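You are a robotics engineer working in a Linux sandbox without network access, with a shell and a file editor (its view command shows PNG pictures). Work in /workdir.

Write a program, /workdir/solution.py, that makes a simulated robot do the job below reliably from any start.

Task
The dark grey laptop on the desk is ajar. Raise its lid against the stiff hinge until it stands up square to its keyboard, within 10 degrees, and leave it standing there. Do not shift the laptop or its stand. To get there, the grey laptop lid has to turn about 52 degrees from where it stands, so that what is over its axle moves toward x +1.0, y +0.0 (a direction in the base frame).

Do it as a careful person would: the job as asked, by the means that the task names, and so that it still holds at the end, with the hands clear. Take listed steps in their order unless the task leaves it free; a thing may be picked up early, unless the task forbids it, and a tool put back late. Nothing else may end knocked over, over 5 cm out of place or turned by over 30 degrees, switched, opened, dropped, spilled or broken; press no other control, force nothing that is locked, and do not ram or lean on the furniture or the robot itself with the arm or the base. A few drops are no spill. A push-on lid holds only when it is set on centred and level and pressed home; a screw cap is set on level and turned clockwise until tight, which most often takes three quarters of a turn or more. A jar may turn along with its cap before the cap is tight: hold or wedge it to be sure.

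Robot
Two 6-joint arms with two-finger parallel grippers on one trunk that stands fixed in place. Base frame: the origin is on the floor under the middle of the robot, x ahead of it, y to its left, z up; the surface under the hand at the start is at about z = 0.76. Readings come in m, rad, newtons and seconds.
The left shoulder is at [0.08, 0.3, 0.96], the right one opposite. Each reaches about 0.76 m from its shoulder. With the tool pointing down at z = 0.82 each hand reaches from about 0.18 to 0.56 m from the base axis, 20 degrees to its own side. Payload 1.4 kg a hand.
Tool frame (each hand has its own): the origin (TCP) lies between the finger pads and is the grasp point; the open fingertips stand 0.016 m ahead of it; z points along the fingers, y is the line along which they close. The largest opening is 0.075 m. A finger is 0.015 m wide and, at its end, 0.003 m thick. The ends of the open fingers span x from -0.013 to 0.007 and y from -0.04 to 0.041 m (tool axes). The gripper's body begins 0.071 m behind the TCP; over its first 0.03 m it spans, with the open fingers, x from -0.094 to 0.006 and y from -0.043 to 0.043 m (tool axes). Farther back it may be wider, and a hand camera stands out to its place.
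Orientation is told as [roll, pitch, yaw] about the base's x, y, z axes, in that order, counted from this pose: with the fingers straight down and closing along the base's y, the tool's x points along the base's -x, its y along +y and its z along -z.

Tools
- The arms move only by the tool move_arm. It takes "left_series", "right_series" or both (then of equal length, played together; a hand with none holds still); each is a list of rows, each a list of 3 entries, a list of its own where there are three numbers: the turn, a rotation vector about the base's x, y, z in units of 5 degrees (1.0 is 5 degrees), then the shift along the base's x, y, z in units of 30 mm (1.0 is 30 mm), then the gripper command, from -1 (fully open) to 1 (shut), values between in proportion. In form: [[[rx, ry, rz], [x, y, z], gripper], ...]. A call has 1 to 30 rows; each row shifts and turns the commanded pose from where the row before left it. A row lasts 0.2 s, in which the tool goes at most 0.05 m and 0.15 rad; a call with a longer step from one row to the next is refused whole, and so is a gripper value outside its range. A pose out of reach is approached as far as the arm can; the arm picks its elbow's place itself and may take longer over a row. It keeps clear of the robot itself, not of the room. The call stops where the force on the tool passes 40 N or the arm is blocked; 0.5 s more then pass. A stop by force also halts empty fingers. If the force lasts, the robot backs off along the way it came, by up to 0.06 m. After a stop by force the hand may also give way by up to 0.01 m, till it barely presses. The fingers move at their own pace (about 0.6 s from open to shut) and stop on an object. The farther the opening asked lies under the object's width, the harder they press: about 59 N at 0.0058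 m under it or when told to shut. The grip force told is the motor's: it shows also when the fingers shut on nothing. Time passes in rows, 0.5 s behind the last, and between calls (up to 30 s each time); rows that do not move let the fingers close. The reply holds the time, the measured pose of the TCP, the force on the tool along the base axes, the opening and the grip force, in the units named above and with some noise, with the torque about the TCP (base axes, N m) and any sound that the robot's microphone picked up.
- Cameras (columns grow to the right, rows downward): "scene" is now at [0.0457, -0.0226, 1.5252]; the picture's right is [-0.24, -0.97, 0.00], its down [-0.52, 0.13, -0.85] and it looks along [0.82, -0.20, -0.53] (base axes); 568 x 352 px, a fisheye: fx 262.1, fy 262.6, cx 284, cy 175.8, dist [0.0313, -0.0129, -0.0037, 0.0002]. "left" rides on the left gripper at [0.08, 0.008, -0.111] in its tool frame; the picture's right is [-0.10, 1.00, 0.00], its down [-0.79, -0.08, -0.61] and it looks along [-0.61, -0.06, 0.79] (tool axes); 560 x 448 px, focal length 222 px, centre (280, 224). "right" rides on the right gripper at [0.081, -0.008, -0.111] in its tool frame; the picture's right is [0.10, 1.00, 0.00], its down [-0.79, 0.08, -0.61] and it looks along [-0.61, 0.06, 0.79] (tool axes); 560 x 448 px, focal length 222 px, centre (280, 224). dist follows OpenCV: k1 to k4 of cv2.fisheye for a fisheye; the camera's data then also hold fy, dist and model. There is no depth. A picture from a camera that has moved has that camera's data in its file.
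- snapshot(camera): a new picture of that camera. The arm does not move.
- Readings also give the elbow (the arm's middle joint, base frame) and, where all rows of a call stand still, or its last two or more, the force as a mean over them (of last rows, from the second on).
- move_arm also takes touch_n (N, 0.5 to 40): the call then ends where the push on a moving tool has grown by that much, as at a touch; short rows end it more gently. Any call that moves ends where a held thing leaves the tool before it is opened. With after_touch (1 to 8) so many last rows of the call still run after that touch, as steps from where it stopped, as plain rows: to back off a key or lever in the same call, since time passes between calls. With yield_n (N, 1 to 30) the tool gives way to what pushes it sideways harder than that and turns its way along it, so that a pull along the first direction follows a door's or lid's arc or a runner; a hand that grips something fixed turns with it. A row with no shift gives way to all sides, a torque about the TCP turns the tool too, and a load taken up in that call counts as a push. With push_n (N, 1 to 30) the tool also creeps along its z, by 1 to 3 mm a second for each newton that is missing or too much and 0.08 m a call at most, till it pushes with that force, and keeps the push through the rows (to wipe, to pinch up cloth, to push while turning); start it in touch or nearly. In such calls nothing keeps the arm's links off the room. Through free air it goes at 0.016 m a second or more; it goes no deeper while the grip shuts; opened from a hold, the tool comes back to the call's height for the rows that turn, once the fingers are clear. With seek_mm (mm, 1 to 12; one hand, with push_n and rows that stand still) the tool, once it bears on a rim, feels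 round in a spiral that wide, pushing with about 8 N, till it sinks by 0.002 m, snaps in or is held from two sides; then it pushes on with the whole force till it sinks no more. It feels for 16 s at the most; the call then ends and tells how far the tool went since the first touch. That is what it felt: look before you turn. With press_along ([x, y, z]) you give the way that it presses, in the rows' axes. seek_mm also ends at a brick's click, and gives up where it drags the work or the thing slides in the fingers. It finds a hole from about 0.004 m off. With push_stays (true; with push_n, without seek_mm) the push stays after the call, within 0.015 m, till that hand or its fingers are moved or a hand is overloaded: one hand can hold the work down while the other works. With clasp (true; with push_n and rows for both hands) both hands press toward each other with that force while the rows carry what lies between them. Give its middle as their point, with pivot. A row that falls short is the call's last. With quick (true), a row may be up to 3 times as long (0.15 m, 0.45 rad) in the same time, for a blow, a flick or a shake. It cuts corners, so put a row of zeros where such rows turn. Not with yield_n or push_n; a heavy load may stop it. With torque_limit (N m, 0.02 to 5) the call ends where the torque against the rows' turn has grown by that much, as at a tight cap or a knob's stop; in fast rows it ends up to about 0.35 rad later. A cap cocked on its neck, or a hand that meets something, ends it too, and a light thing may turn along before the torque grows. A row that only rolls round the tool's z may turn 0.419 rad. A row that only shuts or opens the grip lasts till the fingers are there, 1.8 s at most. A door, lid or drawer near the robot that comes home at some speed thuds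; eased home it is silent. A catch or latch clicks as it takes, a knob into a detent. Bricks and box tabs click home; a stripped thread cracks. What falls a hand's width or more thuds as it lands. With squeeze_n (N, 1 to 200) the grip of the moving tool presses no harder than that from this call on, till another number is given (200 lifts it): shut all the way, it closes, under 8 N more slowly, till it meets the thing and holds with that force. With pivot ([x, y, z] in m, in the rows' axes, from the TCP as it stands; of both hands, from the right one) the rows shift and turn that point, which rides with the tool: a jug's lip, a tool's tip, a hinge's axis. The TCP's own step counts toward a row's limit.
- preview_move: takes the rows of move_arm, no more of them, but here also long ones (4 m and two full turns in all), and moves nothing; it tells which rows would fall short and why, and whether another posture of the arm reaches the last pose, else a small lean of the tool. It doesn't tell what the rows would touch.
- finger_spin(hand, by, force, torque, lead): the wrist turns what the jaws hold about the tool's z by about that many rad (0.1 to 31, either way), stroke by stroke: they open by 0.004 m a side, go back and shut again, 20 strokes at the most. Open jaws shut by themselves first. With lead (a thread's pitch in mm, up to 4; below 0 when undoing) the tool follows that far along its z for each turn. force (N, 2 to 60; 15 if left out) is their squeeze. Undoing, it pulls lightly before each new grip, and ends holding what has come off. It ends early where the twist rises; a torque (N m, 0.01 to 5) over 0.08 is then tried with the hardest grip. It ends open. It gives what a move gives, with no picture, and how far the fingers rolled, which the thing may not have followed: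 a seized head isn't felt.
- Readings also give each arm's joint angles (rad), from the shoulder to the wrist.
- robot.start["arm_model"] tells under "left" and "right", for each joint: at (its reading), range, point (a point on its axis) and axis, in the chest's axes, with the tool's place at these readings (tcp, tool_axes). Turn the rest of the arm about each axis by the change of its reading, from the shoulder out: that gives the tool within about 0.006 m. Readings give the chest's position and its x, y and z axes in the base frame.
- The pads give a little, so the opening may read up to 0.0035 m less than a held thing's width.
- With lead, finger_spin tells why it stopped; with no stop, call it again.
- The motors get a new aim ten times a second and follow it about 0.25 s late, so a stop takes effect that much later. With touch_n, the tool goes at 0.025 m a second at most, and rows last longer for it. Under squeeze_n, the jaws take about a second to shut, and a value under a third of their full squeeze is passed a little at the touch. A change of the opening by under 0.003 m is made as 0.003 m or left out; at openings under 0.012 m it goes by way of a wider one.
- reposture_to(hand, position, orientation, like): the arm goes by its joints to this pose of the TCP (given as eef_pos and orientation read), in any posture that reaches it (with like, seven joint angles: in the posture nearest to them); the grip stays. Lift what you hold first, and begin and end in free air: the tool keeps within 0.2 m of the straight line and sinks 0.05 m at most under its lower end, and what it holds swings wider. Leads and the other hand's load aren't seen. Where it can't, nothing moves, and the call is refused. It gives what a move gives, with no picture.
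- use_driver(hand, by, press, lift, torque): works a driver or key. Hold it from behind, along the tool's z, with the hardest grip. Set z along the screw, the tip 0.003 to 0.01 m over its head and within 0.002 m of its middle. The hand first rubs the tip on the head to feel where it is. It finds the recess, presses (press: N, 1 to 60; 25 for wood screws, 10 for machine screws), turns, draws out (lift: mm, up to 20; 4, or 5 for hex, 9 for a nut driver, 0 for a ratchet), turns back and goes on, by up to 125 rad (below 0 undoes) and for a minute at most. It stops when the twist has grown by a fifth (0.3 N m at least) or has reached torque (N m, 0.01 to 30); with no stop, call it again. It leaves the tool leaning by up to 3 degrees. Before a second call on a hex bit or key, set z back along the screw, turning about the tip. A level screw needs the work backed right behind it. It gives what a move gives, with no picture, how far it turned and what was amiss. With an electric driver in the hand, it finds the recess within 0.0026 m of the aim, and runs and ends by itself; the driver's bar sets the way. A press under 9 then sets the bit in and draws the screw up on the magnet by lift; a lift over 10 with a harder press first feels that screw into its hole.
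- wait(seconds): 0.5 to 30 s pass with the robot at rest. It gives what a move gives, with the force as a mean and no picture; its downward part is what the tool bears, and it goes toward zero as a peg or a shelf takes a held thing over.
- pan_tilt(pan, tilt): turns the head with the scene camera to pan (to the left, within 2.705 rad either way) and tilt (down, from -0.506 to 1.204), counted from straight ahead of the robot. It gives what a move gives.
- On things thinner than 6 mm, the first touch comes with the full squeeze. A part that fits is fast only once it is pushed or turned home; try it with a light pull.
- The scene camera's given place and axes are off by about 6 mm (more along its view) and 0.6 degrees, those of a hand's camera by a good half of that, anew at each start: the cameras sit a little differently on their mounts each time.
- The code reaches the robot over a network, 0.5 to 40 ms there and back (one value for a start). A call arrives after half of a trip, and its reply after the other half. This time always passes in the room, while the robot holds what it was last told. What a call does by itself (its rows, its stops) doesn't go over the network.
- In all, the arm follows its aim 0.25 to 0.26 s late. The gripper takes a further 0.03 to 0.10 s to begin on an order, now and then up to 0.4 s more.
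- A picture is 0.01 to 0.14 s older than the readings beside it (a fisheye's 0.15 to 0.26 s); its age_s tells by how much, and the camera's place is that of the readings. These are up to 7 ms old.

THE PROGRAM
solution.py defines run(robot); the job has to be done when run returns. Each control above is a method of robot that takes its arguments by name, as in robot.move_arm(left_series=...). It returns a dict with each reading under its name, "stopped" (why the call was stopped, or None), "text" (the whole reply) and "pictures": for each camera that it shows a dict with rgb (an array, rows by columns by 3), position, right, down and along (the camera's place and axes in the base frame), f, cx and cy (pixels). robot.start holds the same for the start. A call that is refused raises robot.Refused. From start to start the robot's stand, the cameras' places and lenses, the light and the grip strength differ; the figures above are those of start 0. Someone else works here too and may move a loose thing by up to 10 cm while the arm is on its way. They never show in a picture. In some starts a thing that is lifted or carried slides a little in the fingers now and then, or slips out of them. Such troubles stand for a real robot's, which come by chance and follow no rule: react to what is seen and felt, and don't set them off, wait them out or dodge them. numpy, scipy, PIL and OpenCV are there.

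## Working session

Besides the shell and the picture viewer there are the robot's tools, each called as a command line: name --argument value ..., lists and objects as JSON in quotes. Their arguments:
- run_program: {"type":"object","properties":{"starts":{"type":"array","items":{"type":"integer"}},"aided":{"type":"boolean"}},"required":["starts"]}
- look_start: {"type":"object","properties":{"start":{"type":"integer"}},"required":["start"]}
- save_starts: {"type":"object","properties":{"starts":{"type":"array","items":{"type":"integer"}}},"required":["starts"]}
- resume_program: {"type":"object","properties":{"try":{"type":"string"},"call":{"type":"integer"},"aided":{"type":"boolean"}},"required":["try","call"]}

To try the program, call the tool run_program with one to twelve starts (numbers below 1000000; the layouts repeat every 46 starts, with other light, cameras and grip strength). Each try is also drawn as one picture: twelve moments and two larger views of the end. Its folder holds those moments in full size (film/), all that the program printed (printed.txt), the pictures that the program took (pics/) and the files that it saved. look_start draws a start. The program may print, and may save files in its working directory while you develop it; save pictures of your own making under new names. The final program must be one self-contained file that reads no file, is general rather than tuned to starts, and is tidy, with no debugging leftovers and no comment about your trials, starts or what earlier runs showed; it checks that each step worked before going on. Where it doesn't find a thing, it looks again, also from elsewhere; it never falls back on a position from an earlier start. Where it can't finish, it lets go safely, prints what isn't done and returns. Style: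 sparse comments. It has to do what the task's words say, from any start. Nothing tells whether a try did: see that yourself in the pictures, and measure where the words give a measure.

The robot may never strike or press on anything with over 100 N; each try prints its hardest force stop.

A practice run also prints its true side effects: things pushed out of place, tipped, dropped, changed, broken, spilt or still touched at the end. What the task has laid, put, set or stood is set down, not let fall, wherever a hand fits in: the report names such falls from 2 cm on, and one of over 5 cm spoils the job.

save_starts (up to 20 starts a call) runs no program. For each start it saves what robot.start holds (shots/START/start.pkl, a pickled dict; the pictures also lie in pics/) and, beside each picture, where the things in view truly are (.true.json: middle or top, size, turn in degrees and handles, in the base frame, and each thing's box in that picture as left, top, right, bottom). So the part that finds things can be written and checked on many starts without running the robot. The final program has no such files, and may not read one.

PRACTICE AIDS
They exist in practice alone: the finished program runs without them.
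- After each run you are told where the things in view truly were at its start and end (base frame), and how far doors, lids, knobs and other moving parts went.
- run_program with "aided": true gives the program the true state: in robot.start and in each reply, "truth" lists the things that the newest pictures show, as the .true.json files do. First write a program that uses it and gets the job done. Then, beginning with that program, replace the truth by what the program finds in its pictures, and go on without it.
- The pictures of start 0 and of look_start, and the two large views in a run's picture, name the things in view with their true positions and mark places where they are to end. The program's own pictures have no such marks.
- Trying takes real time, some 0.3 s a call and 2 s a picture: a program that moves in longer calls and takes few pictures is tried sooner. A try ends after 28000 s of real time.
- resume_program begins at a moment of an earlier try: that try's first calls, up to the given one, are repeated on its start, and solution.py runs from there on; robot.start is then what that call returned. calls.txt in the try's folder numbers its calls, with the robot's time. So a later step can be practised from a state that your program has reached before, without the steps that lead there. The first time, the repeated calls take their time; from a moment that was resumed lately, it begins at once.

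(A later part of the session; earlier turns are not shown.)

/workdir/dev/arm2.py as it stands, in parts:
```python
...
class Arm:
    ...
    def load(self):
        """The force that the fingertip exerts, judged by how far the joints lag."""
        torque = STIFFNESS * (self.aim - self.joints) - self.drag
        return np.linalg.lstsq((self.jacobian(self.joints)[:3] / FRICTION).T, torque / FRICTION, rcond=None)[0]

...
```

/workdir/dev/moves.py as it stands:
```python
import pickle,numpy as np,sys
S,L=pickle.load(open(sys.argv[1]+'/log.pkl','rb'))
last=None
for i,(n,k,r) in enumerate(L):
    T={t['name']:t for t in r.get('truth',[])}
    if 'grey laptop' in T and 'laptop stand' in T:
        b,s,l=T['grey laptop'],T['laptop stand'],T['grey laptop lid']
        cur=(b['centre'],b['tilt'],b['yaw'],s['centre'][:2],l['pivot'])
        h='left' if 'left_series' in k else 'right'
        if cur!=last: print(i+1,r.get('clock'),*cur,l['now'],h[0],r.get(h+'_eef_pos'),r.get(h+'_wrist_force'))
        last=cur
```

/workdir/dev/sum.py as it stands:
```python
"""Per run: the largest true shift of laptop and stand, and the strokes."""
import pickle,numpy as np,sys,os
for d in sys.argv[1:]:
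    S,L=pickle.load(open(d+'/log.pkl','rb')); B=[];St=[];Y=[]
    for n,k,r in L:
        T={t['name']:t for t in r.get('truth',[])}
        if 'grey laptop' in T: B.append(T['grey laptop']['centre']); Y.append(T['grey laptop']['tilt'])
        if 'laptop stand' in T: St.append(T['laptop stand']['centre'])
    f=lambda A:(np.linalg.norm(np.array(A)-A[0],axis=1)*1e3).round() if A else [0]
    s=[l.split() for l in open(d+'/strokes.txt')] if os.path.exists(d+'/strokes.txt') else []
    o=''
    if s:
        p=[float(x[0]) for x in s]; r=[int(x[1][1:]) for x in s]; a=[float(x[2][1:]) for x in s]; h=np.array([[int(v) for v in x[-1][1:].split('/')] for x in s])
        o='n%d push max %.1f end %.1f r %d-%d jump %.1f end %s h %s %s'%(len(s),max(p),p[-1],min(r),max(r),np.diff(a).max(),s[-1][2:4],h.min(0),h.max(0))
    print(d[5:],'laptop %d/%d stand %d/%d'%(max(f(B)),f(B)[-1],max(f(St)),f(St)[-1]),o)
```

run_program --starts '[16,17,18,19,20,21,22,23,24,25,26,27]' --aided true

```text
start 16: the program ran to its end; ended at 110 s after 62 calls; force stops 0; side effects: none; picture: runs/033_start16/film.png
truly, at the start (base frame, m): grey laptop lid middle [0.718, -0.056, 0.898], turned to 38.0 degrees (shut 0.0, open 100.0); mouse pad middle [0.578, -0.378, 0.762], turned -98.0 degrees; fineliner pen middle [0.666, 0.314, 0.844], turned 179.0 degrees; fineliner pen middle [0.671, 0.298, 0.841], turned -145.0 degrees; fineliner pen middle [0.671, 0.332, 0.847], turned 143.0 degrees; fineliner pen middle [0.685, 0.286, 0.85], turned -109.0 degrees; fineliner pen middle [0.703, 0.287, 0.841], turned -73.0 degrees; pen cup middle [0.695, 0.314, 0.807], turned -90.0 degrees; fineliner pen middle [0.719, 0.331, 0.844], turned 35.0 degrees; fineliner pen middle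 [0.725, 0.314, 0.847], turned -1.0 degrees; headset middle [0.731, 0.53, 0.781], turned -80.0 degrees; notepad middle [0.782, 0.19, 0.763], turned -96.0 degrees; grey laptop middle [0.738, -0.057, 0.827], turned -92.0 degrees; laptop stand middle [0.728, -0.056, 0.809], turned -92.0 degrees; round speaker middle [0.805, 0.385, 0.78], turned -90.0 degrees; network plug middle [0.821, -0.187, 0.883], turned -92.0 degrees
truly, at the end (base frame, m): grey laptop lid middle [0.777, -0.058, 0.961], turned to 91.6 degrees (shut 0.0, open 100.0); fineliner pen middle [0.666, 0.314, 0.844], turned 179.0 degrees; fineliner pen middle [0.671, 0.332, 0.847], turned 143.0 degrees; fineliner pen middle [0.671, 0.298, 0.841], turned -145.0 degrees; mouse pad middle [0.578, -0.378, 0.762], turned -98.0 degrees; fineliner pen middle [0.685, 0.286, 0.85], turned -109.0 degrees; fineliner pen middle [0.686, 0.343, 0.85], turned 107.0 degrees; computer mouse middle [0.615, -0.417, 0.781], turned -100.0 degrees; fineliner pen middle [0.703, 0.287, 0.841], turned -73.0 degrees; fineliner pen middle [0.704, 0.341, 0.841], turned 71.0 degrees; fineliner pen middle [0.719, 0.296, 0.85], turned -37.0 degrees; fineliner pen middle [0.719, 0.331, 0.844], turned 35.0 degrees; fineliner pen middle [0.725, 0.314, 0.847], turned -1.0 degrees; pen cup middle [0.695, 0.314, 0.807], turned -90.0 degrees; headset middle [0.731, 0.53, 0.781], turned -80.0 degrees; grey laptop middle [0.738, -0.057, 0.827], turned -92.0 degrees
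truly, parts that move: grey laptop lid turns from 0 (shut) to 100 (open) degrees: 38 at the start, 37.6 to 91.6 on the way, 91.6 at the end
scene [ 0.824 -0.053  0.857] [-1.5 22.7 37.7  0.3] 0.92
park 0.005 park 0.005 look l 0.84 miss [-3.  0. -1.] [ 2.8 -0.3 -2.6] [  7.  11. -20.]
look r 0.78 miss [ 1. -0.  1.] [-0.6 -1.8  2.4] [  4.   1. -10.]
look l 0.91 miss [0. 0. 1.] [ 3.  -0.5 -2.7] [ 2.  3. -1.]
hold [-13.   1.   1.] [-2. -1.  1.] [-1. -1. -0.] [ 1. -1. -3.] 
look r 0.77 miss [-1.  0.  2.] [ 0.1 -1.7  1.7] [ 2.  0. -5.]
touch 180 35.9
park 0.008 park 0.006 scene [ 0.826 -0.053  0.854] [-1.8 22.6 90.6  0.2] 0.85
Done: the lid stands at 91 degrees.

start 17: the program ran to its end; ended at 98 s after 58 calls; force stops 0; side effects: none; picture: runs/033_start17/film.png
truly, at the start (base frame, m): grey laptop lid middle [0.718, -0.006, 0.898], turned to 38.0 degrees (shut 0.0, open 100.0); mouse pad middle [0.578, -0.328, 0.762], turned -98.0 degrees; computer mouse middle [0.615, -0.367, 0.781], turned -100.0 degrees; fineliner pen middle [0.666, 0.364, 0.844], turned 179.0 degrees; fineliner pen middle [0.671, 0.348, 0.841], turned -145.0 degrees; fineliner pen middle [0.671, 0.382, 0.847], turned 143.0 degrees; fineliner pen middle [0.685, 0.336, 0.85], turned -109.0 degrees; fineliner pen middle [0.686, 0.393, 0.85], turned 107.0 degrees; fineliner pen middle [0.703, 0.337, 0.841], turned -73.0 degrees; pen cup middle [0.695, 0.364, 0.807], turned -90.0 degrees; fineliner pen middle [0.719, 0.381, 0.844], turned 35.0 degrees; fineliner pen middle [0.725, 0.364, 0.847], turned -1.0 degrees; notepad middle [0.782, 0.24, 0.763], turned -96.0 degrees; headset middle [0.731, 0.58, 0.781], turned -80.0 degrees; round speaker middle [0.805, 0.435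, 0.78], turned -90.0 degrees
truly, at the end (base frame, m): grey laptop lid middle [0.775, -0.008, 0.96], turned to 90.2 degrees (shut 0.0, open 100.0); mouse pad middle [0.578, -0.328, 0.762], turned -98.0 degrees; fineliner pen middle [0.666, 0.364, 0.844], turned 179.0 degrees; fineliner pen middle [0.671, 0.348, 0.841], turned -145.0 degrees; computer mouse middle [0.615, -0.367, 0.781], turned -100.0 degrees; fineliner pen middle [0.671, 0.382, 0.847], turned 143.0 degrees; fineliner pen middle [0.685, 0.336, 0.85], turned -109.0 degrees; fineliner pen middle [0.686, 0.393, 0.85], turned 107.0 degrees; fineliner pen middle [0.703, 0.337, 0.841], turned -73.0 degrees; fineliner pen middle [0.719, 0.346, 0.85], turned -37.0 degrees; fineliner pen middle [0.704, 0.391, 0.841], turned 71.0 degrees; fineliner pen middle [0.725, 0.364, 0.847], turned -1.0 degrees; fineliner pen middle [0.719, 0.381, 0.844], turned 35.0 degrees; pen cup middle [0.695, 0.364, 0.807], turned -90.0 degrees; notepad middle [0.782, 0.24, 0.763], turned -96.0 degrees; headset middle [0.731, 0.58, 0.781], turned -80.0 degrees
truly, parts that move: grey laptop lid turns from 0 (shut) to 100 (open) degrees: 38 at the start, 37.6 to 90.2 on the way, 90.2 at the end
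scene [ 0.812 -0.012  0.863] [-1.6 22.4 37.8  0.1] 0.89
park 0.011 park 0.006 look l 0.82 miss [ 2. -1.  1.] [-0.2 -0.9  0. ] [-9. -3. -1.]
look r 0.8 miss [-1.  1.  2.] [-0.6 -0.9 -2.5] [ -6. -10.  -0.]
look l 0.84 miss [-2.  1. -1.] [-0.3 -0.3  0.1] [ 1.  4. -2.]
hold [-15.   2.   3.] [-1.  0.  3.] [-1. -0.  3.] [2. 1. 1.] 
look r 0.89 miss [-1. -0.  0.] [-0.4 -0.6 -2.5] [ 0. -0. -1.]
touch 182 37.4
park 0.021 park 0.007 scene [ 0.813 -0.012  0.859] [-1.7 22.3 89.1  0. ] 0.86
Done: the lid stands at 89 degrees.

start 18: the program ran to its end; ended at 125 s after 67 calls; force stops 0; side effects: none; picture: runs/033_start18/film.png
truly, at the start (base frame, m): grey laptop lid middle [0.718, 0.044, 0.898], turned to 38.0 degrees (shut 0.0, open 100.0); mouse pad middle [0.578, -0.278, 0.762], turned -98.0 degrees; computer mouse middle [0.615, -0.317, 0.781], turned -100.0 degrees; fineliner pen middle [0.685, 0.386, 0.85], turned -109.0 degrees; fineliner pen middle [0.671, 0.432, 0.847], turned 143.0 degrees; fineliner pen middle [0.703, 0.387, 0.841], turned -73.0 degrees; fineliner pen middle [0.686, 0.443, 0.85], turned 107.0 degrees; pen cup middle [0.695, 0.414, 0.807], turned -90.0 degrees; fineliner pen middle [0.704, 0.441, 0.841], turned 71.0 degrees; fineliner pen middle [0.719, 0.431, 0.844], turned 35.0 degrees; notepad middle [0.782, 0.29, 0.763], turned -96.0 degrees; grey laptop middle [0.738, 0.043, 0.827], turned -92.0 degrees; laptop stand middle [0.728, 0.044, 0.809], turned -92.0 degrees; laptop charging plug middle [0.831, 0.188, 0.882], turned -92.0 degrees
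truly, at the end (base frame, m): grey laptop lid middle [0.773, 0.042, 0.959], turned to 88.2 degrees (shut 0.0, open 100.0); mouse pad middle [0.578, -0.278, 0.762], turned -98.0 degrees; computer mouse middle [0.615, -0.317, 0.781], turned -100.0 degrees; fineliner pen middle [0.671, 0.398, 0.841], turned -145.0 degrees; fineliner pen middle [0.666, 0.414, 0.844], turned 179.0 degrees; fineliner pen middle [0.685, 0.386, 0.85], turned -109.0 degrees; fineliner pen middle [0.671, 0.432, 0.847], turned 143.0 degrees; fineliner pen middle [0.703, 0.387, 0.841], turned -73.0 degrees; fineliner pen middle [0.686, 0.443, 0.85], turned 107.0 degrees; fineliner pen middle [0.719, 0.396, 0.85], turned -37.0 degrees; fineliner pen middle [0.704, 0.441, 0.841], turned 71.0 degrees; fineliner pen middle [0.725, 0.414, 0.847], turned -1.0 degrees; pen cup middle [0.695, 0.414, 0.807], turned -90.0 degrees; fineliner pen middle [0.719, 0.431, 0.844], turned 35.0 degrees; notepad middle [0.782, 0.29, 0.763], turned -96.0 degrees; grey laptop power key middle [0.792, -0.111, 0.86], slid to -0.0 (shut 0.0, open 0.002)
truly, parts that move: grey laptop lid turns from 0 (shut) to 100 (open) degrees: 38 at the start, 37.7 to 88.2 on the way, 88.2 at the end; grey laptop power key slides from 0 (shut) to 2 (open) mm: -0 at the start, -0 to -0 on the way, -0 at the end
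scene [0.817 0.042 0.864] [-1.9 22.7 37.8  0.1] 0.91
park 0.003 park 0.009 look l 0.84 miss [ 0. -0.  2.] [-0.8 -0.5  1.7] [-3.  5. -2.]
look r 0.79 miss [-0.  1. -0.] [ 3.   0.9 -0.4] [  1.  -8. -15.]
look r 0.97 miss [ 2. -1.  0.] [ 3.1  1.4 -0. ] [ 3. -1. -2.]
hold [-14.  -1.   1.] [1. 1. 1.] [2. 2. 1.] [ 5.  1. -3.] 
look l 0.81 miss [-2.  1. -0.] [ 0.1 -0.1  0.9] [ 2.  0. -2.]
touch 182 36.7
park 0.015 park 0.012 scene [0.818 0.042 0.862] [-1.7 22.6 87.3 -0.1] 0.91
Done: the lid stands at 87 degrees.

start 19: the program ran to its end; ended at 119 s after 65 calls; force stops 0; side effects: none; picture: runs/033_start19/film.png
truly, at the start (base frame, m): grey laptop lid middle [0.718, -0.056, 0.898], turned to 38.0 degrees (shut 0.0, open 100.0); mouse pad middle [0.578, -0.378, 0.762], turned -98.0 degrees; fineliner pen middle [0.666, 0.314, 0.844], turned 179.0 degrees; fineliner pen middle [0.671, 0.298, 0.841], turned -145.0 degrees; fineliner pen middle [0.671, 0.332, 0.847], turned 143.0 degrees; fineliner pen middle [0.685, 0.286, 0.85], turned -109.0 degrees; fineliner pen middle [0.703, 0.287, 0.841], turned -73.0 degrees; pen cup middle [0.695, 0.314, 0.807], turned -90.0 degrees; fineliner pen middle [0.704, 0.341, 0.841], turned 71.0 degrees; fineliner pen middle [0.719, 0.296, 0.85], turned -37.0 degrees; fineliner pen middle [0.719, 0.331, 0.844], turned 35.0 degrees; fineliner pen middle [0.725, 0.314, 0.847], turned -1.0 degrees; headset middle [0.731, 0.53, 0.781], turned -80.0 degrees; notepad middle [0.782, 0.19, 0.763], turned -96.0 degrees; grey laptop middle [0.738, -0.057, 0.827], turned -92.0 degrees; laptop stand middle [0.728, -0.056, 0.809], turned -92.0 degrees
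truly, at the end (base frame, m): grey laptop lid middle [0.762, -0.059, 0.958], turned to 87.6 degrees (shut 0.0, open 100.0); mouse pad middle [0.578, -0.378, 0.762], turned -98.0 degrees; fineliner pen middle [0.666, 0.314, 0.844], turned 179.0 degrees; fineliner pen middle [0.671, 0.332, 0.847], turned 143.0 degrees; fineliner pen middle [0.671, 0.298, 0.841], turned -145.0 degrees; fineliner pen middle [0.685, 0.286, 0.85], turned -109.0 degrees; fineliner pen middle [0.686, 0.343, 0.85], turned 107.0 degrees; computer mouse middle [0.615, -0.417, 0.781], turned -100.0 degrees; fineliner pen middle [0.703, 0.287, 0.841], turned -73.0 degrees; fineliner pen middle [0.704, 0.341, 0.841], turned 71.0 degrees; fineliner pen middle [0.719, 0.296, 0.85], turned -37.0 degrees; fineliner pen middle [0.719, 0.331, 0.844], turned 35.0 degrees; fineliner pen middle [0.725, 0.314, 0.847], turned -1.0 degrees; pen cup middle [0.695, 0.314, 0.807], turned -90.0 degrees; grey laptop middle [0.729, -0.063, 0.827], turned -85.0 degrees; headset middle [0.731, 0.53, 0.781], turned -80.0 degrees
truly, parts that move: grey laptop lid turns from 0 (shut) to 100 (open) degrees: 38 at the start, 37.6 to 88.1 on the way, 87.6 at the end
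scene [ 0.808 -0.052  0.87 ] [-1.6 22.5 38.1  0.2] 0.89
park 0.005 park 0.004 look l 0.78 miss [-1. -0. -3.] [-1.4 -0.3 -1.1] [-17.   4.  16.]
look r 0.8 miss [ 1. -0. -0.] [-0.4 -0.7 -0.1] [-10.   2.  10.]
look l 0.9 miss [ 1. -1.  2.] [-1.8 -0.3 -0.8] [ 2.  5. -3.]
hold [-17.   2.   6.] [-1. -2.  6.] [-1. -2.  6.] [ 1. -2.  6.] 
look r 0.88 miss [-0. -1.  1.] [-0.3 -1.1 -0.2] [-3. -0. -2.]
touch 182 37.2
park 0.002 park 0.008 scene [ 0.798 -0.048  0.869] [ 5.8 22.3 86.8  0.1] 0.95
Done: the lid stands at 87 degrees.

start 20: the program ran to its end; ended at 103 s after 63 calls; force stops 0; side effects: none; picture: runs/033_start20/film.png
truly, at the start (base frame, m): grey laptop lid middle [0.718, -0.006, 0.898], turned to 38.0 degrees (shut 0.0, open 100.0); mouse pad middle [0.578, -0.328, 0.762], turned -98.0 degrees; computer mouse middle [0.615, -0.367, 0.781], turned -100.0 degrees; fineliner pen middle [0.666, 0.364, 0.844], turned 179.0 degrees; fineliner pen middle [0.671, 0.348, 0.841], turned -145.0 degrees; fineliner pen middle [0.685, 0.336, 0.85], turned -109.0 degrees; fineliner pen middle [0.686, 0.393, 0.85], turned 107.0 degrees; fineliner pen middle [0.703, 0.337, 0.841], turned -73.0 degrees; pen cup middle [0.695, 0.364, 0.807], turned -90.0 degrees; fineliner pen middle [0.725, 0.364, 0.847], turned -1.0 degrees; notepad middle [0.782, 0.24, 0.763], turned -96.0 degrees; grey laptop power key middle [0.792, -0.161, 0.86], slid to -0.0 (shut 0.0, open 0.002); headset middle [0.731, 0.58, 0.781], turned -80.0 degrees; round speaker middle [0.805, 0.435, 0.78], turned -90.0 degrees
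truly, at the end (base frame, m): grey laptop lid middle [0.772, -0.007, 0.959], turned to 88.8 degrees (shut 0.0, open 100.0); mouse pad middle [0.578, -0.328, 0.762], turned -98.0 degrees; fineliner pen middle [0.666, 0.364, 0.844], turned 179.0 degrees; computer mouse middle [0.615, -0.367, 0.781], turned -100.0 degrees; fineliner pen middle [0.671, 0.348, 0.841], turned -145.0 degrees; fineliner pen middle [0.671, 0.382, 0.847], turned 143.0 degrees; fineliner pen middle [0.685, 0.336, 0.85], turned -109.0 degrees; fineliner pen middle [0.686, 0.393, 0.85], turned 107.0 degrees; fineliner pen middle [0.703, 0.337, 0.841], turned -73.0 degrees; fineliner pen middle [0.704, 0.391, 0.841], turned 71.0 degrees; fineliner pen middle [0.719, 0.346, 0.85], turned -37.0 degrees; fineliner pen middle [0.719, 0.381, 0.844], turned 35.0 degrees; fineliner pen middle [0.725, 0.364, 0.847], turned -1.0 degrees; pen cup middle [0.695, 0.364, 0.807], turned -90.0 degrees; notepad middle [0.782, 0.24, 0.763], turned -96.0 degrees; headset middle [0.731, 0.58, 0.781], turned -80.0 degrees
truly, parts that move: grey laptop lid turns from 0 (shut) to 100 (open) degrees: 38 at the start, 37.6 to 88.8 on the way, 88.8 at the end; grey laptop power key slides from 0 (shut) to 2 (open) mm: -0 at the start, -0 to -0 on the way, -0 at the end
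scene [ 0.82  -0.017  0.868] [-2.1 22.7 37.5  0.1] 0.92
park 0.007 park 0.010 look l 0.82 miss [-0. -0.  1.] [ 3.9 -0.  -1.1] [  6.  -2. -15.]
look r 0.78 miss [2. 1. 4.] [ 3.8  0.7 -2.4] [  8. -13. -16.]
look l 0.9 miss [-2. -0.  1.] [ 3.7  0.3 -1. ] [ 3.  1. -1.]
hold [-12.   2.   0.] [-2. -0. -0.] [-1.  0. -2.] [ 0.  1. -4.] 
look r 0.89 miss [-0.  0.  1.] [ 3.9  1.3 -2.6] [ 3.  1. -1.]
touch 183 37.2
park 0.008 park 0.008 scene [ 0.82  -0.015  0.865] [-0.9 22.6 87.7  0. ] 0.9
Done: the lid stands at 88 degrees.

start 21: the program ran to its end; ended at 127 s after 67 calls; force stops 0; side effects: none; picture: runs/033_start21/film.png
truly, at the start (base frame, m): grey laptop lid middle [0.718, 0.044, 0.898], turned to 38.0 degrees (shut 0.0, open 100.0); mouse pad middle [0.578, -0.278, 0.762], turned -98.0 degrees; computer mouse middle [0.615, -0.317, 0.781], turned -100.0 degrees; fineliner pen middle [0.666, 0.414, 0.844], turned 179.0 degrees; fineliner pen middle [0.671, 0.432, 0.847], turned 143.0 degrees; fineliner pen middle [0.686, 0.443, 0.85], turned 107.0 degrees; pen cup middle [0.695, 0.414, 0.807], turned -90.0 degrees; fineliner pen middle [0.704, 0.441, 0.841], turned 71.0 degrees; fineliner pen middle [0.725, 0.414, 0.847], turned -1.0 degrees; fineliner pen middle [0.719, 0.431, 0.844], turned 35.0 degrees; notepad middle [0.782, 0.29, 0.763], turned -96.0 degrees; grey laptop middle [0.738, 0.043, 0.827], turned -92.0 degrees; laptop stand middle [0.728, 0.044, 0.809], turned -92.0 degrees; grey laptop power key middle [0.792, -0.111, 0.86], slid to -0.0 (shut 0.0, open 0.002); laptop charging plug middle [0.831, 0.188, 0.882], turned -92.0 degrees
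truly, at the end (base frame, m): grey laptop lid middle [0.777, 0.042, 0.961], turned to 91.0 degrees (shut 0.0, open 100.0); mouse pad middle [0.578, -0.278, 0.762], turned -98.0 degrees; computer mouse middle [0.615, -0.317, 0.781], turned -100.0 degrees; fineliner pen middle [0.671, 0.398, 0.841], turned -145.0 degrees; fineliner pen middle [0.666, 0.414, 0.844], turned 179.0 degrees; fineliner pen middle [0.685, 0.386, 0.85], turned -109.0 degrees; fineliner pen middle [0.671, 0.432, 0.847], turned 143.0 degrees; fineliner pen middle [0.703, 0.387, 0.841], turned -73.0 degrees; fineliner pen middle [0.686, 0.443, 0.85], turned 107.0 degrees; fineliner pen middle [0.719, 0.396, 0.85], turned -37.0 degrees; fineliner pen middle [0.704, 0.441, 0.841], turned 71.0 degrees; fineliner pen middle [0.725, 0.414, 0.847], turned -1.0 degrees; pen cup middle [0.695, 0.414, 0.807], turned -90.0 degrees; fineliner pen middle [0.719, 0.431, 0.844], turned 35.0 degrees; notepad middle [0.782, 0.29, 0.763], turned -96.0 degrees; grey laptop power key middle [0.791, -0.111, 0.859], slid to -0.0 (shut 0.0, open 0.002)
truly, parts that move: grey laptop lid turns from 0 (shut) to 100 (open) degrees: 38 at the start, 37.7 to 91 on the way, 91 at the end; grey laptop power key slides from 0 (shut) to 2 (open) mm: -0 at the start, -0 to -0 on the way, -0 at the end
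scene [0.814 0.038 0.867] [-2.  22.5 37.8  0.2] 0.93
park 0.006 park 0.005 look l 0.8 miss [ 0. -2.  3.] [ 1.6 -0.4  0.7] [-5.  1. -1.]
look r 0.79 miss [ 0. -0. -3.] [-1.1 -0.6 -0.1] [-6. -5.  5.]
look r 0.99 miss [-1. -0. -1.] [-1.2 -0.2  0. ] [ 2. -1. -2.]
hold [-15.  -2.   2.] [-2. -1.  3.] [-1. -1.  3.] [ 1. -1.  1.] 
look l 0.74 miss [1. 1. 0.] [ 1.5 -0.5  0.5] [-1.  1. -2.]
touch 182 36.9
park 0.005 park 0.005 scene [0.815 0.038 0.865] [-2.  22.3 90.   0.2] 0.84
Done: the lid stands at 90 degrees.

start 22: the program ran to its end; ended at 108 s after 62 calls; force stops 0; side effects: none; picture: runs/033_start22/film.png
truly, at the start (base frame, m): grey laptop lid middle [0.718, -0.056, 0.898], turned to 38.0 degrees (shut 0.0, open 100.0); mouse pad middle [0.578, -0.378, 0.762], turned -98.0 degrees; fineliner pen middle [0.666, 0.314, 0.844], turned 179.0 degrees; fineliner pen middle [0.671, 0.298, 0.841], turned -145.0 degrees; fineliner pen middle [0.671, 0.332, 0.847], turned 143.0 degrees; fineliner pen middle [0.685, 0.286, 0.85], turned -109.0 degrees; fineliner pen middle [0.703, 0.287, 0.841], turned -73.0 degrees; pen cup middle [0.695, 0.314, 0.807], turned -90.0 degrees; fineliner pen middle [0.704, 0.341, 0.841], turned 71.0 degrees; fineliner pen middle [0.719, 0.296, 0.85], turned -37.0 degrees; fineliner pen middle [0.719, 0.331, 0.844], turned 35.0 degrees; fineliner pen middle [0.725, 0.314, 0.847], turned -1.0 degrees; headset middle [0.731, 0.53, 0.781], turned -80.0 degrees; grey laptop power key middle [0.792, -0.211, 0.86], slid to -0.0 (shut 0.0, open 0.002); notepad middle [0.782, 0.19, 0.763], turned -96.0 degrees; grey laptop middle [0.738, -0.057, 0.827], turned -92.0 degrees
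truly, at the end (base frame, m): grey laptop lid middle [0.776, -0.058, 0.96], turned to 90.6 degrees (shut 0.0, open 100.0); fineliner pen middle [0.666, 0.314, 0.844], turned 179.0 degrees; fineliner pen middle [0.671, 0.332, 0.847], turned 143.0 degrees; fineliner pen middle [0.671, 0.298, 0.841], turned -145.0 degrees; mouse pad middle [0.578, -0.378, 0.762], turned -98.0 degrees; fineliner pen middle [0.685, 0.286, 0.85], turned -109.0 degrees; fineliner pen middle [0.686, 0.343, 0.85], turned 107.0 degrees; computer mouse middle [0.615, -0.417, 0.781], turned -100.0 degrees; fineliner pen middle [0.703, 0.287, 0.841], turned -73.0 degrees; fineliner pen middle [0.704, 0.341, 0.841], turned 71.0 degrees; fineliner pen middle [0.719, 0.296, 0.85], turned -37.0 degrees; fineliner pen middle [0.719, 0.331, 0.844], turned 35.0 degrees; fineliner pen middle [0.725, 0.314, 0.847], turned -1.0 degrees; pen cup middle [0.695, 0.314, 0.807], turned -90.0 degrees; headset middle [0.731, 0.53, 0.781], turned -80.0 degrees; grey laptop middle [0.738, -0.056, 0.827], turned -92.0 degrees
truly, parts that move: grey laptop lid turns from 0 (shut) to 100 (open) degrees: 38 at the start, 37.6 to 90.6 on the way, 90.6 at the end; grey laptop power key slides from 0 (shut) to 2 (open) mm: -0 at the start, -0 to -0 on the way, -0 at the end
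scene [ 0.823 -0.071  0.855] [-2.1 22.7 37.7  0.1] 0.89
park 0.005 park 0.007 look l 0.85 miss [-0. -1. -1.] [1.8 0.7 0.8] [  7.  -6. -19.]
look r 0.77 miss [ 1. -0. -0.] [ 1.2  0.7 -1.6] [  5. -16. -18.]
look l 0.89 miss [-1.  2.  0.] [1.8 0.4 0.9] [ 1.  1. -1.]
hold [-13.   2.   1.] [-2.  0.  2.] [-1. -1.  1.] [ 2. -1. -1.] 
look r 0.87 miss [ 0.  0. -0.] [ 1.4  0.6 -2.1] [ 2.  0. -2.]
touch 179 36.9
park 0.003 park 0.010 scene [ 0.825 -0.072  0.85 ] [-2.2 22.5 89.6 -0.2] 0.84
Done: the lid stands at 90 degrees.

start 23: the program ran to its end; ended at 110 s after 63 calls; force stops 0; side effects: none; picture: runs/033_start23/film.png
truly, at the start (base frame, m): grey laptop lid middle [0.718, -0.006, 0.898], turned to 38.0 degrees (shut 0.0, open 100.0); mouse pad middle [0.578, -0.328, 0.762], turned -98.0 degrees; computer mouse middle [0.615, -0.367, 0.781], turned -100.0 degrees; fineliner pen middle [0.666, 0.364, 0.844], turned 179.0 degrees; fineliner pen middle [0.671, 0.348, 0.841], turned -145.0 degrees; fineliner pen middle [0.671, 0.382, 0.847], turned 143.0 degrees; fineliner pen middle [0.685, 0.336, 0.85], turned -109.0 degrees; fineliner pen middle [0.703, 0.337, 0.841], turned -73.0 degrees; pen cup middle [0.695, 0.364, 0.807], turned -90.0 degrees; fineliner pen middle [0.719, 0.381, 0.844], turned 35.0 degrees; fineliner pen middle [0.725, 0.364, 0.847], turned -1.0 degrees; notepad middle [0.782, 0.24, 0.763], turned -96.0 degrees; headset middle [0.731, 0.58, 0.781], turned -80.0 degrees; round speaker middle [0.805, 0.435, 0.78], turned -90.0 degrees
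truly, at the end (base frame, m): grey laptop lid middle [0.774, -0.008, 0.96], turned to 89.9 degrees (shut 0.0, open 100.0); mouse pad middle [0.578, -0.328, 0.762], turned -98.0 degrees; computer mouse middle [0.615, -0.367, 0.781], turned -100.0 degrees; fineliner pen middle [0.666, 0.364, 0.844], turned 179.0 degrees; fineliner pen middle [0.671, 0.348, 0.841], turned -145.0 degrees; fineliner pen middle [0.671, 0.382, 0.847], turned 143.0 degrees; fineliner pen middle [0.685, 0.336, 0.85], turned -109.0 degrees; fineliner pen middle [0.686, 0.393, 0.85], turned 107.0 degrees; fineliner pen middle [0.703, 0.337, 0.841], turned -73.0 degrees; fineliner pen middle [0.719, 0.346, 0.85], turned -37.0 degrees; fineliner pen middle [0.704, 0.391, 0.841], turned 71.0 degrees; pen cup middle [0.695, 0.364, 0.807], turned -90.0 degrees; fineliner pen middle [0.725, 0.364, 0.847], turned -1.0 degrees; fineliner pen middle [0.719, 0.381, 0.844], turned 35.0 degrees; notepad middle [0.782, 0.24, 0.763], turned -96.0 degrees; headset middle [0.731, 0.58, 0.781], turned -80.0 degrees
truly, parts that move: grey laptop lid turns from 0 (shut) to 100 (open) degrees: 38 at the start, 37.6 to 89.9 on the way, 89.9 at the end
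scene [ 0.821 -0.004  0.872] [-2.1 22.5 37.7  0.3] 0.91
park 0.008 park 0.008 look l 0.73 miss [ 0.  0. -2.] [-1.7  1.3 -2.2] [ 1.  6. 15.]
look r 0.79 miss [-2.  1. -1.] [ 0.1  0.2 -0.5] [3. 1. 6.]
look l 0.89 miss [-2.  1.  2.] [-1.8  1.2 -2. ] [ 3.  1. -2.]
hold [-13.   1.   2.] [-2. -1.  2.] [-1. -0.  1.] [-0.  1.  1.] 
look r 0.87 miss [-0. -1.  1.] [-0.   0.5 -0.5] [ 1.  1. -0.]
touch 183 36.9
park 0.006 park 0.006 scene [ 0.821 -0.004  0.87 ] [-2.2 22.3 88.7  0.3] 0.86
Done: the lid stands at 89 degrees.

start 24: the program ran to its end; ended at 106 s after 61 calls; force stops 0; side effects: none; picture: runs/033_start24/film.png
truly, at the start (base frame, m): grey laptop lid middle [0.718, 0.044, 0.898], turned to 38.0 degrees (shut 0.0, open 100.0); mouse pad middle [0.578, -0.278, 0.762], turned -98.0 degrees; computer mouse middle [0.615, -0.317, 0.781], turned -100.0 degrees; fineliner pen middle [0.666, 0.414, 0.844], turned 179.0 degrees; fineliner pen middle [0.685, 0.386, 0.85], turned -109.0 degrees; fineliner pen middle [0.671, 0.432, 0.847], turned 143.0 degrees; fineliner pen middle [0.686, 0.443, 0.85], turned 107.0 degrees; pen cup middle [0.695, 0.414, 0.807], turned -90.0 degrees; fineliner pen middle [0.719, 0.396, 0.85], turned -37.0 degrees; fineliner pen middle [0.704, 0.441, 0.841], turned 71.0 degrees; fineliner pen middle [0.725, 0.414, 0.847], turned -1.0 degrees; fineliner pen middle [0.719, 0.431, 0.844], turned 35.0 degrees; notepad middle [0.782, 0.29, 0.763], turned -96.0 degrees; grey laptop middle [0.738, 0.043, 0.827], turned -92.0 degrees; laptop stand middle [0.728, 0.044, 0.809], turned -92.0 degrees; grey laptop power key middle [0.792, -0.111, 0.86], slid to -0.0 (shut 0.0, open 0.002)
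truly, at the end (base frame, m): grey laptop lid middle [0.772, 0.043, 0.958], turned to 86.2 degrees (shut 0.0, open 100.0); mouse pad middle [0.578, -0.278, 0.762], turned -98.0 degrees; computer mouse middle [0.615, -0.317, 0.781], turned -100.0 degrees; fineliner pen middle [0.671, 0.398, 0.841], turned -145.0 degrees; fineliner pen middle [0.666, 0.414, 0.844], turned 179.0 degrees; fineliner pen middle [0.685, 0.386, 0.85], turned -109.0 degrees; fineliner pen middle [0.671, 0.432, 0.847], turned 143.0 degrees; fineliner pen middle [0.703, 0.387, 0.841], turned -73.0 degrees; fineliner pen middle [0.686, 0.443, 0.85], turned 107.0 degrees; fineliner pen middle [0.719, 0.396, 0.85], turned -37.0 degrees; fineliner pen middle [0.704, 0.441, 0.841], turned 71.0 degrees; pen cup middle [0.695, 0.414, 0.807], turned -90.0 degrees; fineliner pen middle [0.725, 0.414, 0.847], turned -1.0 degrees; fineliner pen middle [0.719, 0.431, 0.844], turned 35.0 degrees; notepad middle [0.782, 0.29, 0.763], turned -96.0 degrees; grey laptop power key middle [0.788, -0.111, 0.859], slid to -0.0 (shut 0.0, open 0.002)
truly, parts that move: grey laptop lid turns from 0 (shut) to 100 (open) degrees: 38 at the start, 37.6 to 86.2 on the way, 86.2 at the end; grey laptop power key slides from 0 (shut) to 2 (open) mm: -0 at the start, -0 to -0 on the way, -0 at the end
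scene [0.814 0.04  0.874] [-2.2 22.4 37.7  0.2] 0.91
park 0.009 park 0.007 look l 0.81 miss [0. 0. 1.] [ 1.8  1.1 -1.9] [-1.  3.  2.]
look r 0.8 miss [-0. -0. -0.] [ 1.2 -0.4 -0.9] [-4. -5.  3.]
look r 0.98 miss [-1. -2.  2.] [ 1.1  0.5 -0.8] [ 3. -0. -4.]
hold [-13.  -1.   0.] [-1.  1.  1.] [-0.  0.  0.] [ 1.  0. -1.] 
look l 0.79 miss [-1.  0. -0.] [ 1.8  1.3 -1.7] [1. 0. 0.]
touch 182 37.9
park 0.014 park 0.003 scene [0.817 0.039 0.872] [-4.7 22.3 84.9  0.5] 0.94
Done: the lid stands at 85 degrees.

start 25: the program ran to its end; ended at 123 s after 67 calls; force stops 0; side effects: none; picture: runs/033_start25/film.png
truly, at the start (base frame, m): grey laptop lid middle [0.718, -0.056, 0.898], turned to 38.0 degrees (shut 0.0, open 100.0); mouse pad middle [0.578, -0.378, 0.762], turned -98.0 degrees; fineliner pen middle [0.666, 0.314, 0.844], turned 179.0 degrees; fineliner pen middle [0.671, 0.298, 0.841], turned -145.0 degrees; fineliner pen middle [0.671, 0.332, 0.847], turned 143.0 degrees; fineliner pen middle [0.685, 0.286, 0.85], turned -109.0 degrees; fineliner pen middle [0.703, 0.287, 0.841], turned -73.0 degrees; pen cup middle [0.695, 0.314, 0.807], turned -90.0 degrees; fineliner pen middle [0.704, 0.341, 0.841], turned 71.0 degrees; fineliner pen middle [0.719, 0.331, 0.844], turned 35.0 degrees; fineliner pen middle [0.725, 0.314, 0.847], turned -1.0 degrees; headset middle [0.731, 0.53, 0.781], turned -80.0 degrees; notepad middle [0.782, 0.19, 0.763], turned -96.0 degrees; grey laptop middle [0.738, -0.057, 0.827], turned -92.0 degrees; laptop stand middle [0.728, -0.056, 0.809], turned -92.0 degrees; round speaker middle [0.805, 0.385, 0.78], turned -90.0 degrees
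truly, at the end (base frame, m): grey laptop lid middle [0.774, -0.058, 0.96], turned to 89.0 degrees (shut 0.0, open 100.0); fineliner pen middle [0.666, 0.314, 0.844], turned 179.0 degrees; fineliner pen middle [0.671, 0.332, 0.847], turned 143.0 degrees; mouse pad middle [0.578, -0.378, 0.762], turned -98.0 degrees; fineliner pen middle [0.671, 0.298, 0.841], turned -145.0 degrees; fineliner pen middle [0.685, 0.286, 0.85], turned -109.0 degrees; fineliner pen middle [0.686, 0.343, 0.85], turned 107.0 degrees; computer mouse middle [0.615, -0.417, 0.781], turned -100.0 degrees; fineliner pen middle [0.703, 0.287, 0.841], turned -73.0 degrees; fineliner pen middle [0.704, 0.341, 0.841], turned 71.0 degrees; fineliner pen middle [0.719, 0.296, 0.85], turned -37.0 degrees; fineliner pen middle [0.719, 0.331, 0.844], turned 35.0 degrees; fineliner pen middle [0.725, 0.314, 0.847], turned -1.0 degrees; pen cup middle [0.695, 0.314, 0.807], turned -90.0 degrees; headset middle [0.731, 0.53, 0.781], turned -80.0 degrees; grey laptop middle [0.738, -0.057, 0.827], turned -91.0 degrees
truly, parts that move: grey laptop lid turns from 0 (shut) to 100 (open) degrees: 38 at the start, 37.6 to 89 on the way, 89 at the end
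scene [ 0.814 -0.06   0.863] [-1.7 22.6 38.   0.1] 0.88
park 0.003 park 0.010 look l 0.81 miss [-1.  1. -1.] [-1.3  2.4 -4.1] [-5.  0.  7.]
look r 0.78 miss [0. 2. 3.] [ 1.  -0.5  1.6] [-3. -6. -6.]
look l 0.84 miss [0. 1. 1.] [-1.8  2.8 -3.8] [ 1. -0. -6.]
hold [-15.   3.   3.] [-3.  1.  2.] [-1.  2.  2.] [-0.  3.  0.] 
look r 0.91 miss [-1. -1.  2.] [ 1.  -0.9  1.4] [-1.  1. -1.]
touch 180 37.0
park 0.007 park 0.007 scene [ 0.815 -0.06   0.86 ] [-0.9 22.5 88.4 -0.3] 0.88
Done: the lid stands at 88 degrees.

start 26: the program ran to its end; ended at 118 s after 65 calls; force stops 0; side effects: none; picture: runs/033_start26/film.png
truly, at the start (base frame, m): grey laptop lid middle [0.718, -0.006, 0.898], turned to 38.0 degrees (shut 0.0, open 100.0); mouse pad middle [0.578, -0.328, 0.762], turned -98.0 degrees; computer mouse middle [0.615, -0.367, 0.781], turned -100.0 degrees; fineliner pen middle [0.666, 0.364, 0.844], turned 179.0 degrees; fineliner pen middle [0.671, 0.348, 0.841], turned -145.0 degrees; fineliner pen middle [0.671, 0.382, 0.847], turned 143.0 degrees; fineliner pen middle [0.685, 0.336, 0.85], turned -109.0 degrees; fineliner pen middle [0.686, 0.393, 0.85], turned 107.0 degrees; fineliner pen middle [0.703, 0.337, 0.841], turned -73.0 degrees; pen cup middle [0.695, 0.364, 0.807], turned -90.0 degrees; fineliner pen middle [0.725, 0.364, 0.847], turned -1.0 degrees; notepad middle [0.782, 0.24, 0.763], turned -96.0 degrees; grey laptop power key middle [0.792, -0.161, 0.86], slid to -0.0 (shut 0.0, open 0.002); headset middle [0.731, 0.58, 0.781], turned -80.0 degrees; round speaker middle [0.805, 0.435, 0.78], turned -90.0 degrees
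truly, at the end (base frame, m): grey laptop lid middle [0.771, -0.008, 0.958], turned to 87.3 degrees (shut 0.0, open 100.0); mouse pad middle [0.578, -0.328, 0.762], turned -98.0 degrees; computer mouse middle [0.615, -0.367, 0.781], turned -100.0 degrees; fineliner pen middle [0.666, 0.364, 0.844], turned 179.0 degrees; fineliner pen middle [0.671, 0.348, 0.841], turned -145.0 degrees; fineliner pen middle [0.671, 0.382, 0.847], turned 143.0 degrees; fineliner pen middle [0.685, 0.336, 0.85], turned -109.0 degrees; fineliner pen middle [0.686, 0.393, 0.85], turned 107.0 degrees; fineliner pen middle [0.703, 0.337, 0.841], turned -73.0 degrees; fineliner pen middle [0.719, 0.346, 0.85], turned -37.0 degrees; fineliner pen middle [0.704, 0.391, 0.841], turned 71.0 degrees; pen cup middle [0.695, 0.364, 0.807], turned -90.0 degrees; fineliner pen middle [0.725, 0.364, 0.847], turned -1.0 degrees; fineliner pen middle [0.719, 0.381, 0.844], turned 35.0 degrees; notepad middle [0.782, 0.24, 0.763], turned -96.0 degrees; headset middle [0.731, 0.58, 0.781], turned -80.0 degrees
truly, parts that move: grey laptop lid turns from 0 (shut) to 100 (open) degrees: 38 at the start, 37.6 to 87.3 on the way, 87.3 at the end; grey laptop power key slides from 0 (shut) to 2 (open) mm: -0 at the start, -0 to -0 on the way, -0 at the end
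scene [ 0.822 -0.004  0.867] [-2.2 22.6 37.8  0.3] 0.91
park 0.007 park 0.006 look l 0.8 miss [-0.  0.  1.] [3.2 0.4 1.1] [  5.  12. -10.]
look r 0.79 miss [-2.  1. -1.] [ 4.3  0.6 -1.9] [  7.  -2. -18.]
look l 0.92 miss [-1.  1.  2.] [3.2 0.3 1.2] [ 3.  1. -0.]
hold [-14.   2.   3.] [-2. -0.  3.] [-2. -0.  2.] [ 1.  0. -0.] 
look r 0.91 miss [ 0. -1.  1.] [ 4.5  1.1 -2. ] [1. 1. 2.]
touch 182 37.9
park 0.006 park 0.003 scene [ 0.822 -0.003  0.865] [-2.1 22.4 86.1  0.5] 0.93
Done: the lid stands at 86 degrees.

start 27: the program ran to its end; ended at 103 s after 63 calls; force stops 0; side effects: none; picture: runs/033_start27/film.png
truly, at the start (base frame, m): grey laptop lid middle [0.718, 0.044, 0.898], turned to 38.0 degrees (shut 0.0, open 100.0); mouse pad middle [0.578, -0.278, 0.762], turned -98.0 degrees; computer mouse middle [0.615, -0.317, 0.781], turned -100.0 degrees; fineliner pen middle [0.671, 0.398, 0.841], turned -145.0 degrees; fineliner pen middle [0.666, 0.414, 0.844], turned 179.0 degrees; fineliner pen middle [0.685, 0.386, 0.85], turned -109.0 degrees; fineliner pen middle [0.671, 0.432, 0.847], turned 143.0 degrees; fineliner pen middle [0.686, 0.443, 0.85], turned 107.0 degrees; pen cup middle [0.695, 0.414, 0.807], turned -90.0 degrees; fineliner pen middle [0.719, 0.396, 0.85], turned -37.0 degrees; fineliner pen middle [0.704, 0.441, 0.841], turned 71.0 degrees; fineliner pen middle [0.725, 0.414, 0.847], turned -1.0 degrees; fineliner pen middle [0.719, 0.431, 0.844], turned 35.0 degrees; notepad middle [0.782, 0.29, 0.763], turned -96.0 degrees; grey laptop middle [0.738, 0.043, 0.827], turned -92.0 degrees; laptop stand middle [0.728, 0.044, 0.809], turned -92.0 degrees
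truly, at the end (base frame, m): grey laptop lid middle [0.777, 0.042, 0.961], turned to 91.5 degrees (shut 0.0, open 100.0); mouse pad middle [0.578, -0.278, 0.762], turned -98.0 degrees; computer mouse middle [0.615, -0.317, 0.781], turned -100.0 degrees; fineliner pen middle [0.671, 0.398, 0.841], turned -145.0 degrees; fineliner pen middle [0.666, 0.414, 0.844], turned 179.0 degrees; fineliner pen middle [0.685, 0.386, 0.85], turned -109.0 degrees; fineliner pen middle [0.671, 0.432, 0.847], turned 143.0 degrees; fineliner pen middle [0.703, 0.387, 0.841], turned -73.0 degrees; fineliner pen middle [0.686, 0.443, 0.85], turned 107.0 degrees; fineliner pen middle [0.719, 0.396, 0.85], turned -37.0 degrees; fineliner pen middle [0.704, 0.441, 0.841], turned 71.0 degrees; pen cup middle [0.695, 0.414, 0.807], turned -90.0 degrees; fineliner pen middle [0.725, 0.414, 0.847], turned -1.0 degrees; fineliner pen middle [0.719, 0.431, 0.844], turned 35.0 degrees; notepad middle [0.782, 0.29, 0.763], turned -96.0 degrees; grey laptop middle [0.738, 0.043, 0.827], turned -92.0 degrees
truly, parts that move: grey laptop lid turns from 0 (shut) to 100 (open) degrees: 38 at the start, 37.6 to 91.5 on the way, 91.5 at the end; grey laptop power key slides from 0 (shut) to 2 (open) mm: -0 at the start, -0 to -0 on the way, -0 at the end
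scene [0.815 0.045 0.878] [-2.  22.6 37.8  0.3] 0.9
park 0.006 park 0.008 look l 0.81 miss [ 2. -0.  2.] [ 2.2 -1.6 -1.5] [-7. 10.  3.]
look r 0.79 miss [0. 1. 1.] [ 3.2 -0.7  2.8] [ 1. -5. -2.]
look r 0.98 miss [ 1. -2.  1.] [ 3.  -0.2  2.6] [-0.  0. -3.]
hold [-13.  -2.  -1.] [-0.  0.  0.] [-1. -0. -0.] [ 3. -2. -4.] 
look l 0.56 miss [-1.  1.  1.]
look l 0.64 miss [-0.  0. -1.] [ 3.4 -1.6 -2.6] [ 3.  1. -4.]
touch 182 36.9
park 0.010 park 0.011 scene [0.795 0.047 0.867] [-1.4 22.5 97.2  0.5] 0.85
Done: the lid stands at 97 degrees.
```

```bash
cd /workdir && python3 dev/sum.py runs/033_start*
```

```text
033_start16 laptop 0/0 stand 0/0 n29 push max 13.3 end 7.3 r 178-186 jump 5.2 end ['a88.8', '91.6'] h [-1 -1 -3] [ 3  1 -1]
033_start17 laptop 0/0 stand 0/0 n25 push max 8.9 end 4.7 r 180-186 jump 3.3 end ['a88.3', '90.2'] h [-1 -1  2] [3 1 3]
033_start18 laptop 1/0 stand 0/0 n34 push max 16.1 end 12.5 r 180-183 jump 3.7 end ['a86.0', '88.2'] h [ 1 -2 -3] [ 4  1 -1]
033_start19 laptop 11/11 stand 11/11 n32 push max 15.4 end 11.0 r 179-182 jump 3.6 end ['a86.5', '88.1'] h [-1 -3  5] [ 3 -1  7]
033_start20 laptop 1/1 stand 1/1 n30 push max 12.1 end 8.9 r 182-183 jump 3.1 end ['a87.8', '88.7'] h [-2  0 -4] [ 3  4 -2]
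033_start21 laptop 1/1 stand 0/0 n34 push max 16.0 end 11.6 r 180-184 jump 5.2 end ['a88.3', '91.0'] h [-1 -3  0] [3 0 2]
033_start22 laptop 1/1 stand 0/0 n29 push max 13.2 end 7.6 r 179-187 jump 4.3 end ['a88.3', '90.6'] h [-2 -1 -1] [2 2 1]
033_start23 laptop 1/0 stand 2/2 n30 push max 14.4 end 8.8 r 181-189 jump 4.3 end ['a88.1', '89.9'] h [-2  0  0] [2 1 3]
033_start24 laptop 8/4 stand 2/2 n28 push max 12.7 end 8.2 r 180-186 jump 4.4 end ['a86.0', '86.1'] h [ 0 -2 -2] [ 5  1 -1]
033_start25 laptop 2/0 stand 1/1 n34 push max 15.3 end 11.8 r 179-182 jump 3.8 end ['a87.3', '88.6'] h [-1  1  0] [4 3 2]
033_start26 laptop 1/0 stand 0/0 n32 push max 16.1 end 11.4 r 182-185 jump 4.1 end ['a86.2', '87.3'] h [-2  0  0] [2 2 2]
033_start27 laptop 1/0 stand 0/0 n28 push max 8.7 end 7.1 r 179-181 jump 2.8 end ['a87.7', '91.5'] h [ 0 -1 -4] [ 4  0 -2]
```

```bash
cd /workdir && python3 dev/moves.py runs/033_start19 | cut -c1-120; python3 dev/moves.py runs/033_start24 | cut -c1-120; python3 - <<'E'
import pickle,numpy as np
for d in('19','25'):
    S,L=pickle.load(open(f'runs/033_start{d}/log.pkl','rb'))
    j=max(i for i,(n,k,r) in enumerate(L) if n=='move_arm' and len(k)==2)
    for i in (j-2,j,j+1):
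        n,k,r=L[i]; print(d,i+1,'R',r['right_eef_pos'],r['right_wrist_force'],'L',r['left_eef_pos'],r['left_wrist_force'],r.get('sound',''))
E
python3 dev/replay.py -d 0,3,4,5,6,1 runs/033_start27
```

```text
1 1.8 [0.738, -0.057, 0.827] 23 -92.0 [0.728, -0.056] [0.811, -0.059, 0.87] 38.0 r [0.3965, -0.2969, 0.8841] [0.5, -0.1,
15 22.3 [0.738, -0.057, 0.827] 23 -92.0 [0.728, -0.056] [0.81, -0.059, 0.87] 38.0 l [0.6542, 0.0603, 0.7985] [-5.5, 0.6,
49 87.5 [0.738, -0.057, 0.827] 23 -92.0 [0.728, -0.056] [0.811, -0.059, 0.87] 67.6 l [0.6343, 0.0582, 0.7899] [0.9, -0.6
53 96.9 [0.739, -0.057, 0.827] 23 -92.0 [0.728, -0.056] [0.811, -0.059, 0.87] 79.2 l [0.6342, 0.0577, 0.7905] [1.3, 0.3,
58 106.8 [0.729, -0.063, 0.827] 23 -85.0 [0.719, -0.062] [0.801, -0.056, 0.87] 87.6 l [0.6295, 0.0559, 0.813] [6.3, -0.6
1 1.7 [0.738, 0.043, 0.827] 23 -92.0 [0.728, 0.044] [0.811, 0.041, 0.87] 38.0 r [0.3975, -0.3024, 0.8847] [0.4, -0.5, 1.
15 22.8 [0.738, 0.044, 0.827] 23 -92.0 [0.728, 0.044] [0.81, 0.041, 0.87] 38.0 r [0.6344, -0.0665, 0.8091] [-9.5, -1.7, 
25 37.7 [0.738, 0.043, 0.827] 23 -92.0 [0.728, 0.044] [0.81, 0.041, 0.87] 37.7 l [0.6179, 0.0069, 0.9279] [-0.9, -1.1, -
38 62.9 [0.738, 0.043, 0.827] 23 -92.0 [0.728, 0.044] [0.811, 0.041, 0.87] 46.7 l [0.6285, 0.008, 0.9568] [-1.6, 0.1, -9
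46 78.5 [0.745, 0.045, 0.829] 23 -95.0 [0.73, 0.043] [0.817, 0.038, 0.872] 65.0 l [0.6586, 0.0101, 1.0059] [-4.6, 0.3, -
54 93.3 [0.741, 0.046, 0.827] 23 -94.0 [0.73, 0.043] [0.813, 0.04, 0.87] 86.2 l [0.68, 0.0075, 1.0186] [6.9, -0.5, -1.7]
19 56 R [0.7304, -0.0143, 1.0263] [-17.8, -2.3, -5.0] L [0.6338, 0.0579, 0.7894] [0.9, 0.1, 17.6] 
19 58 R [0.7007, -0.0133, 1.0056] [1.9, 0.5, 0.0] L [0.6295, 0.0559, 0.813] [6.3, -0.6, -2.8] 
19 59 R [0.6322, -0.0348, 1.0206] [7.6, 2.0, -2.3] L [0.6292, 0.0559, 0.8127] [5.0, -0.5, -2.6] 
25 58 R [0.7237, -0.0156, 1.0356] [-17.8, -1.1, -4.2] L [0.6311, 0.0673, 0.7957] [-0.8, 0.0, 16.9] 
25 60 R [0.6943, -0.0156, 1.012] [6.5, 1.9, -2.1] L [0.6239, 0.0672, 0.8171] [9.0, -0.8, -3.6] 
25 61 R [0.6263, -0.0383, 1.0269] [7.7, 1.9, -4.0] L [0.6239, 0.0672, 0.8174] [6.1, -1.1, -2.9] 
033_start27 S0.90/37.8 h0.81/37.8 h0.79/37.8 h0.98/37.8 h0.00/37.8 h0.64/37.6 S0.88/97.3
```

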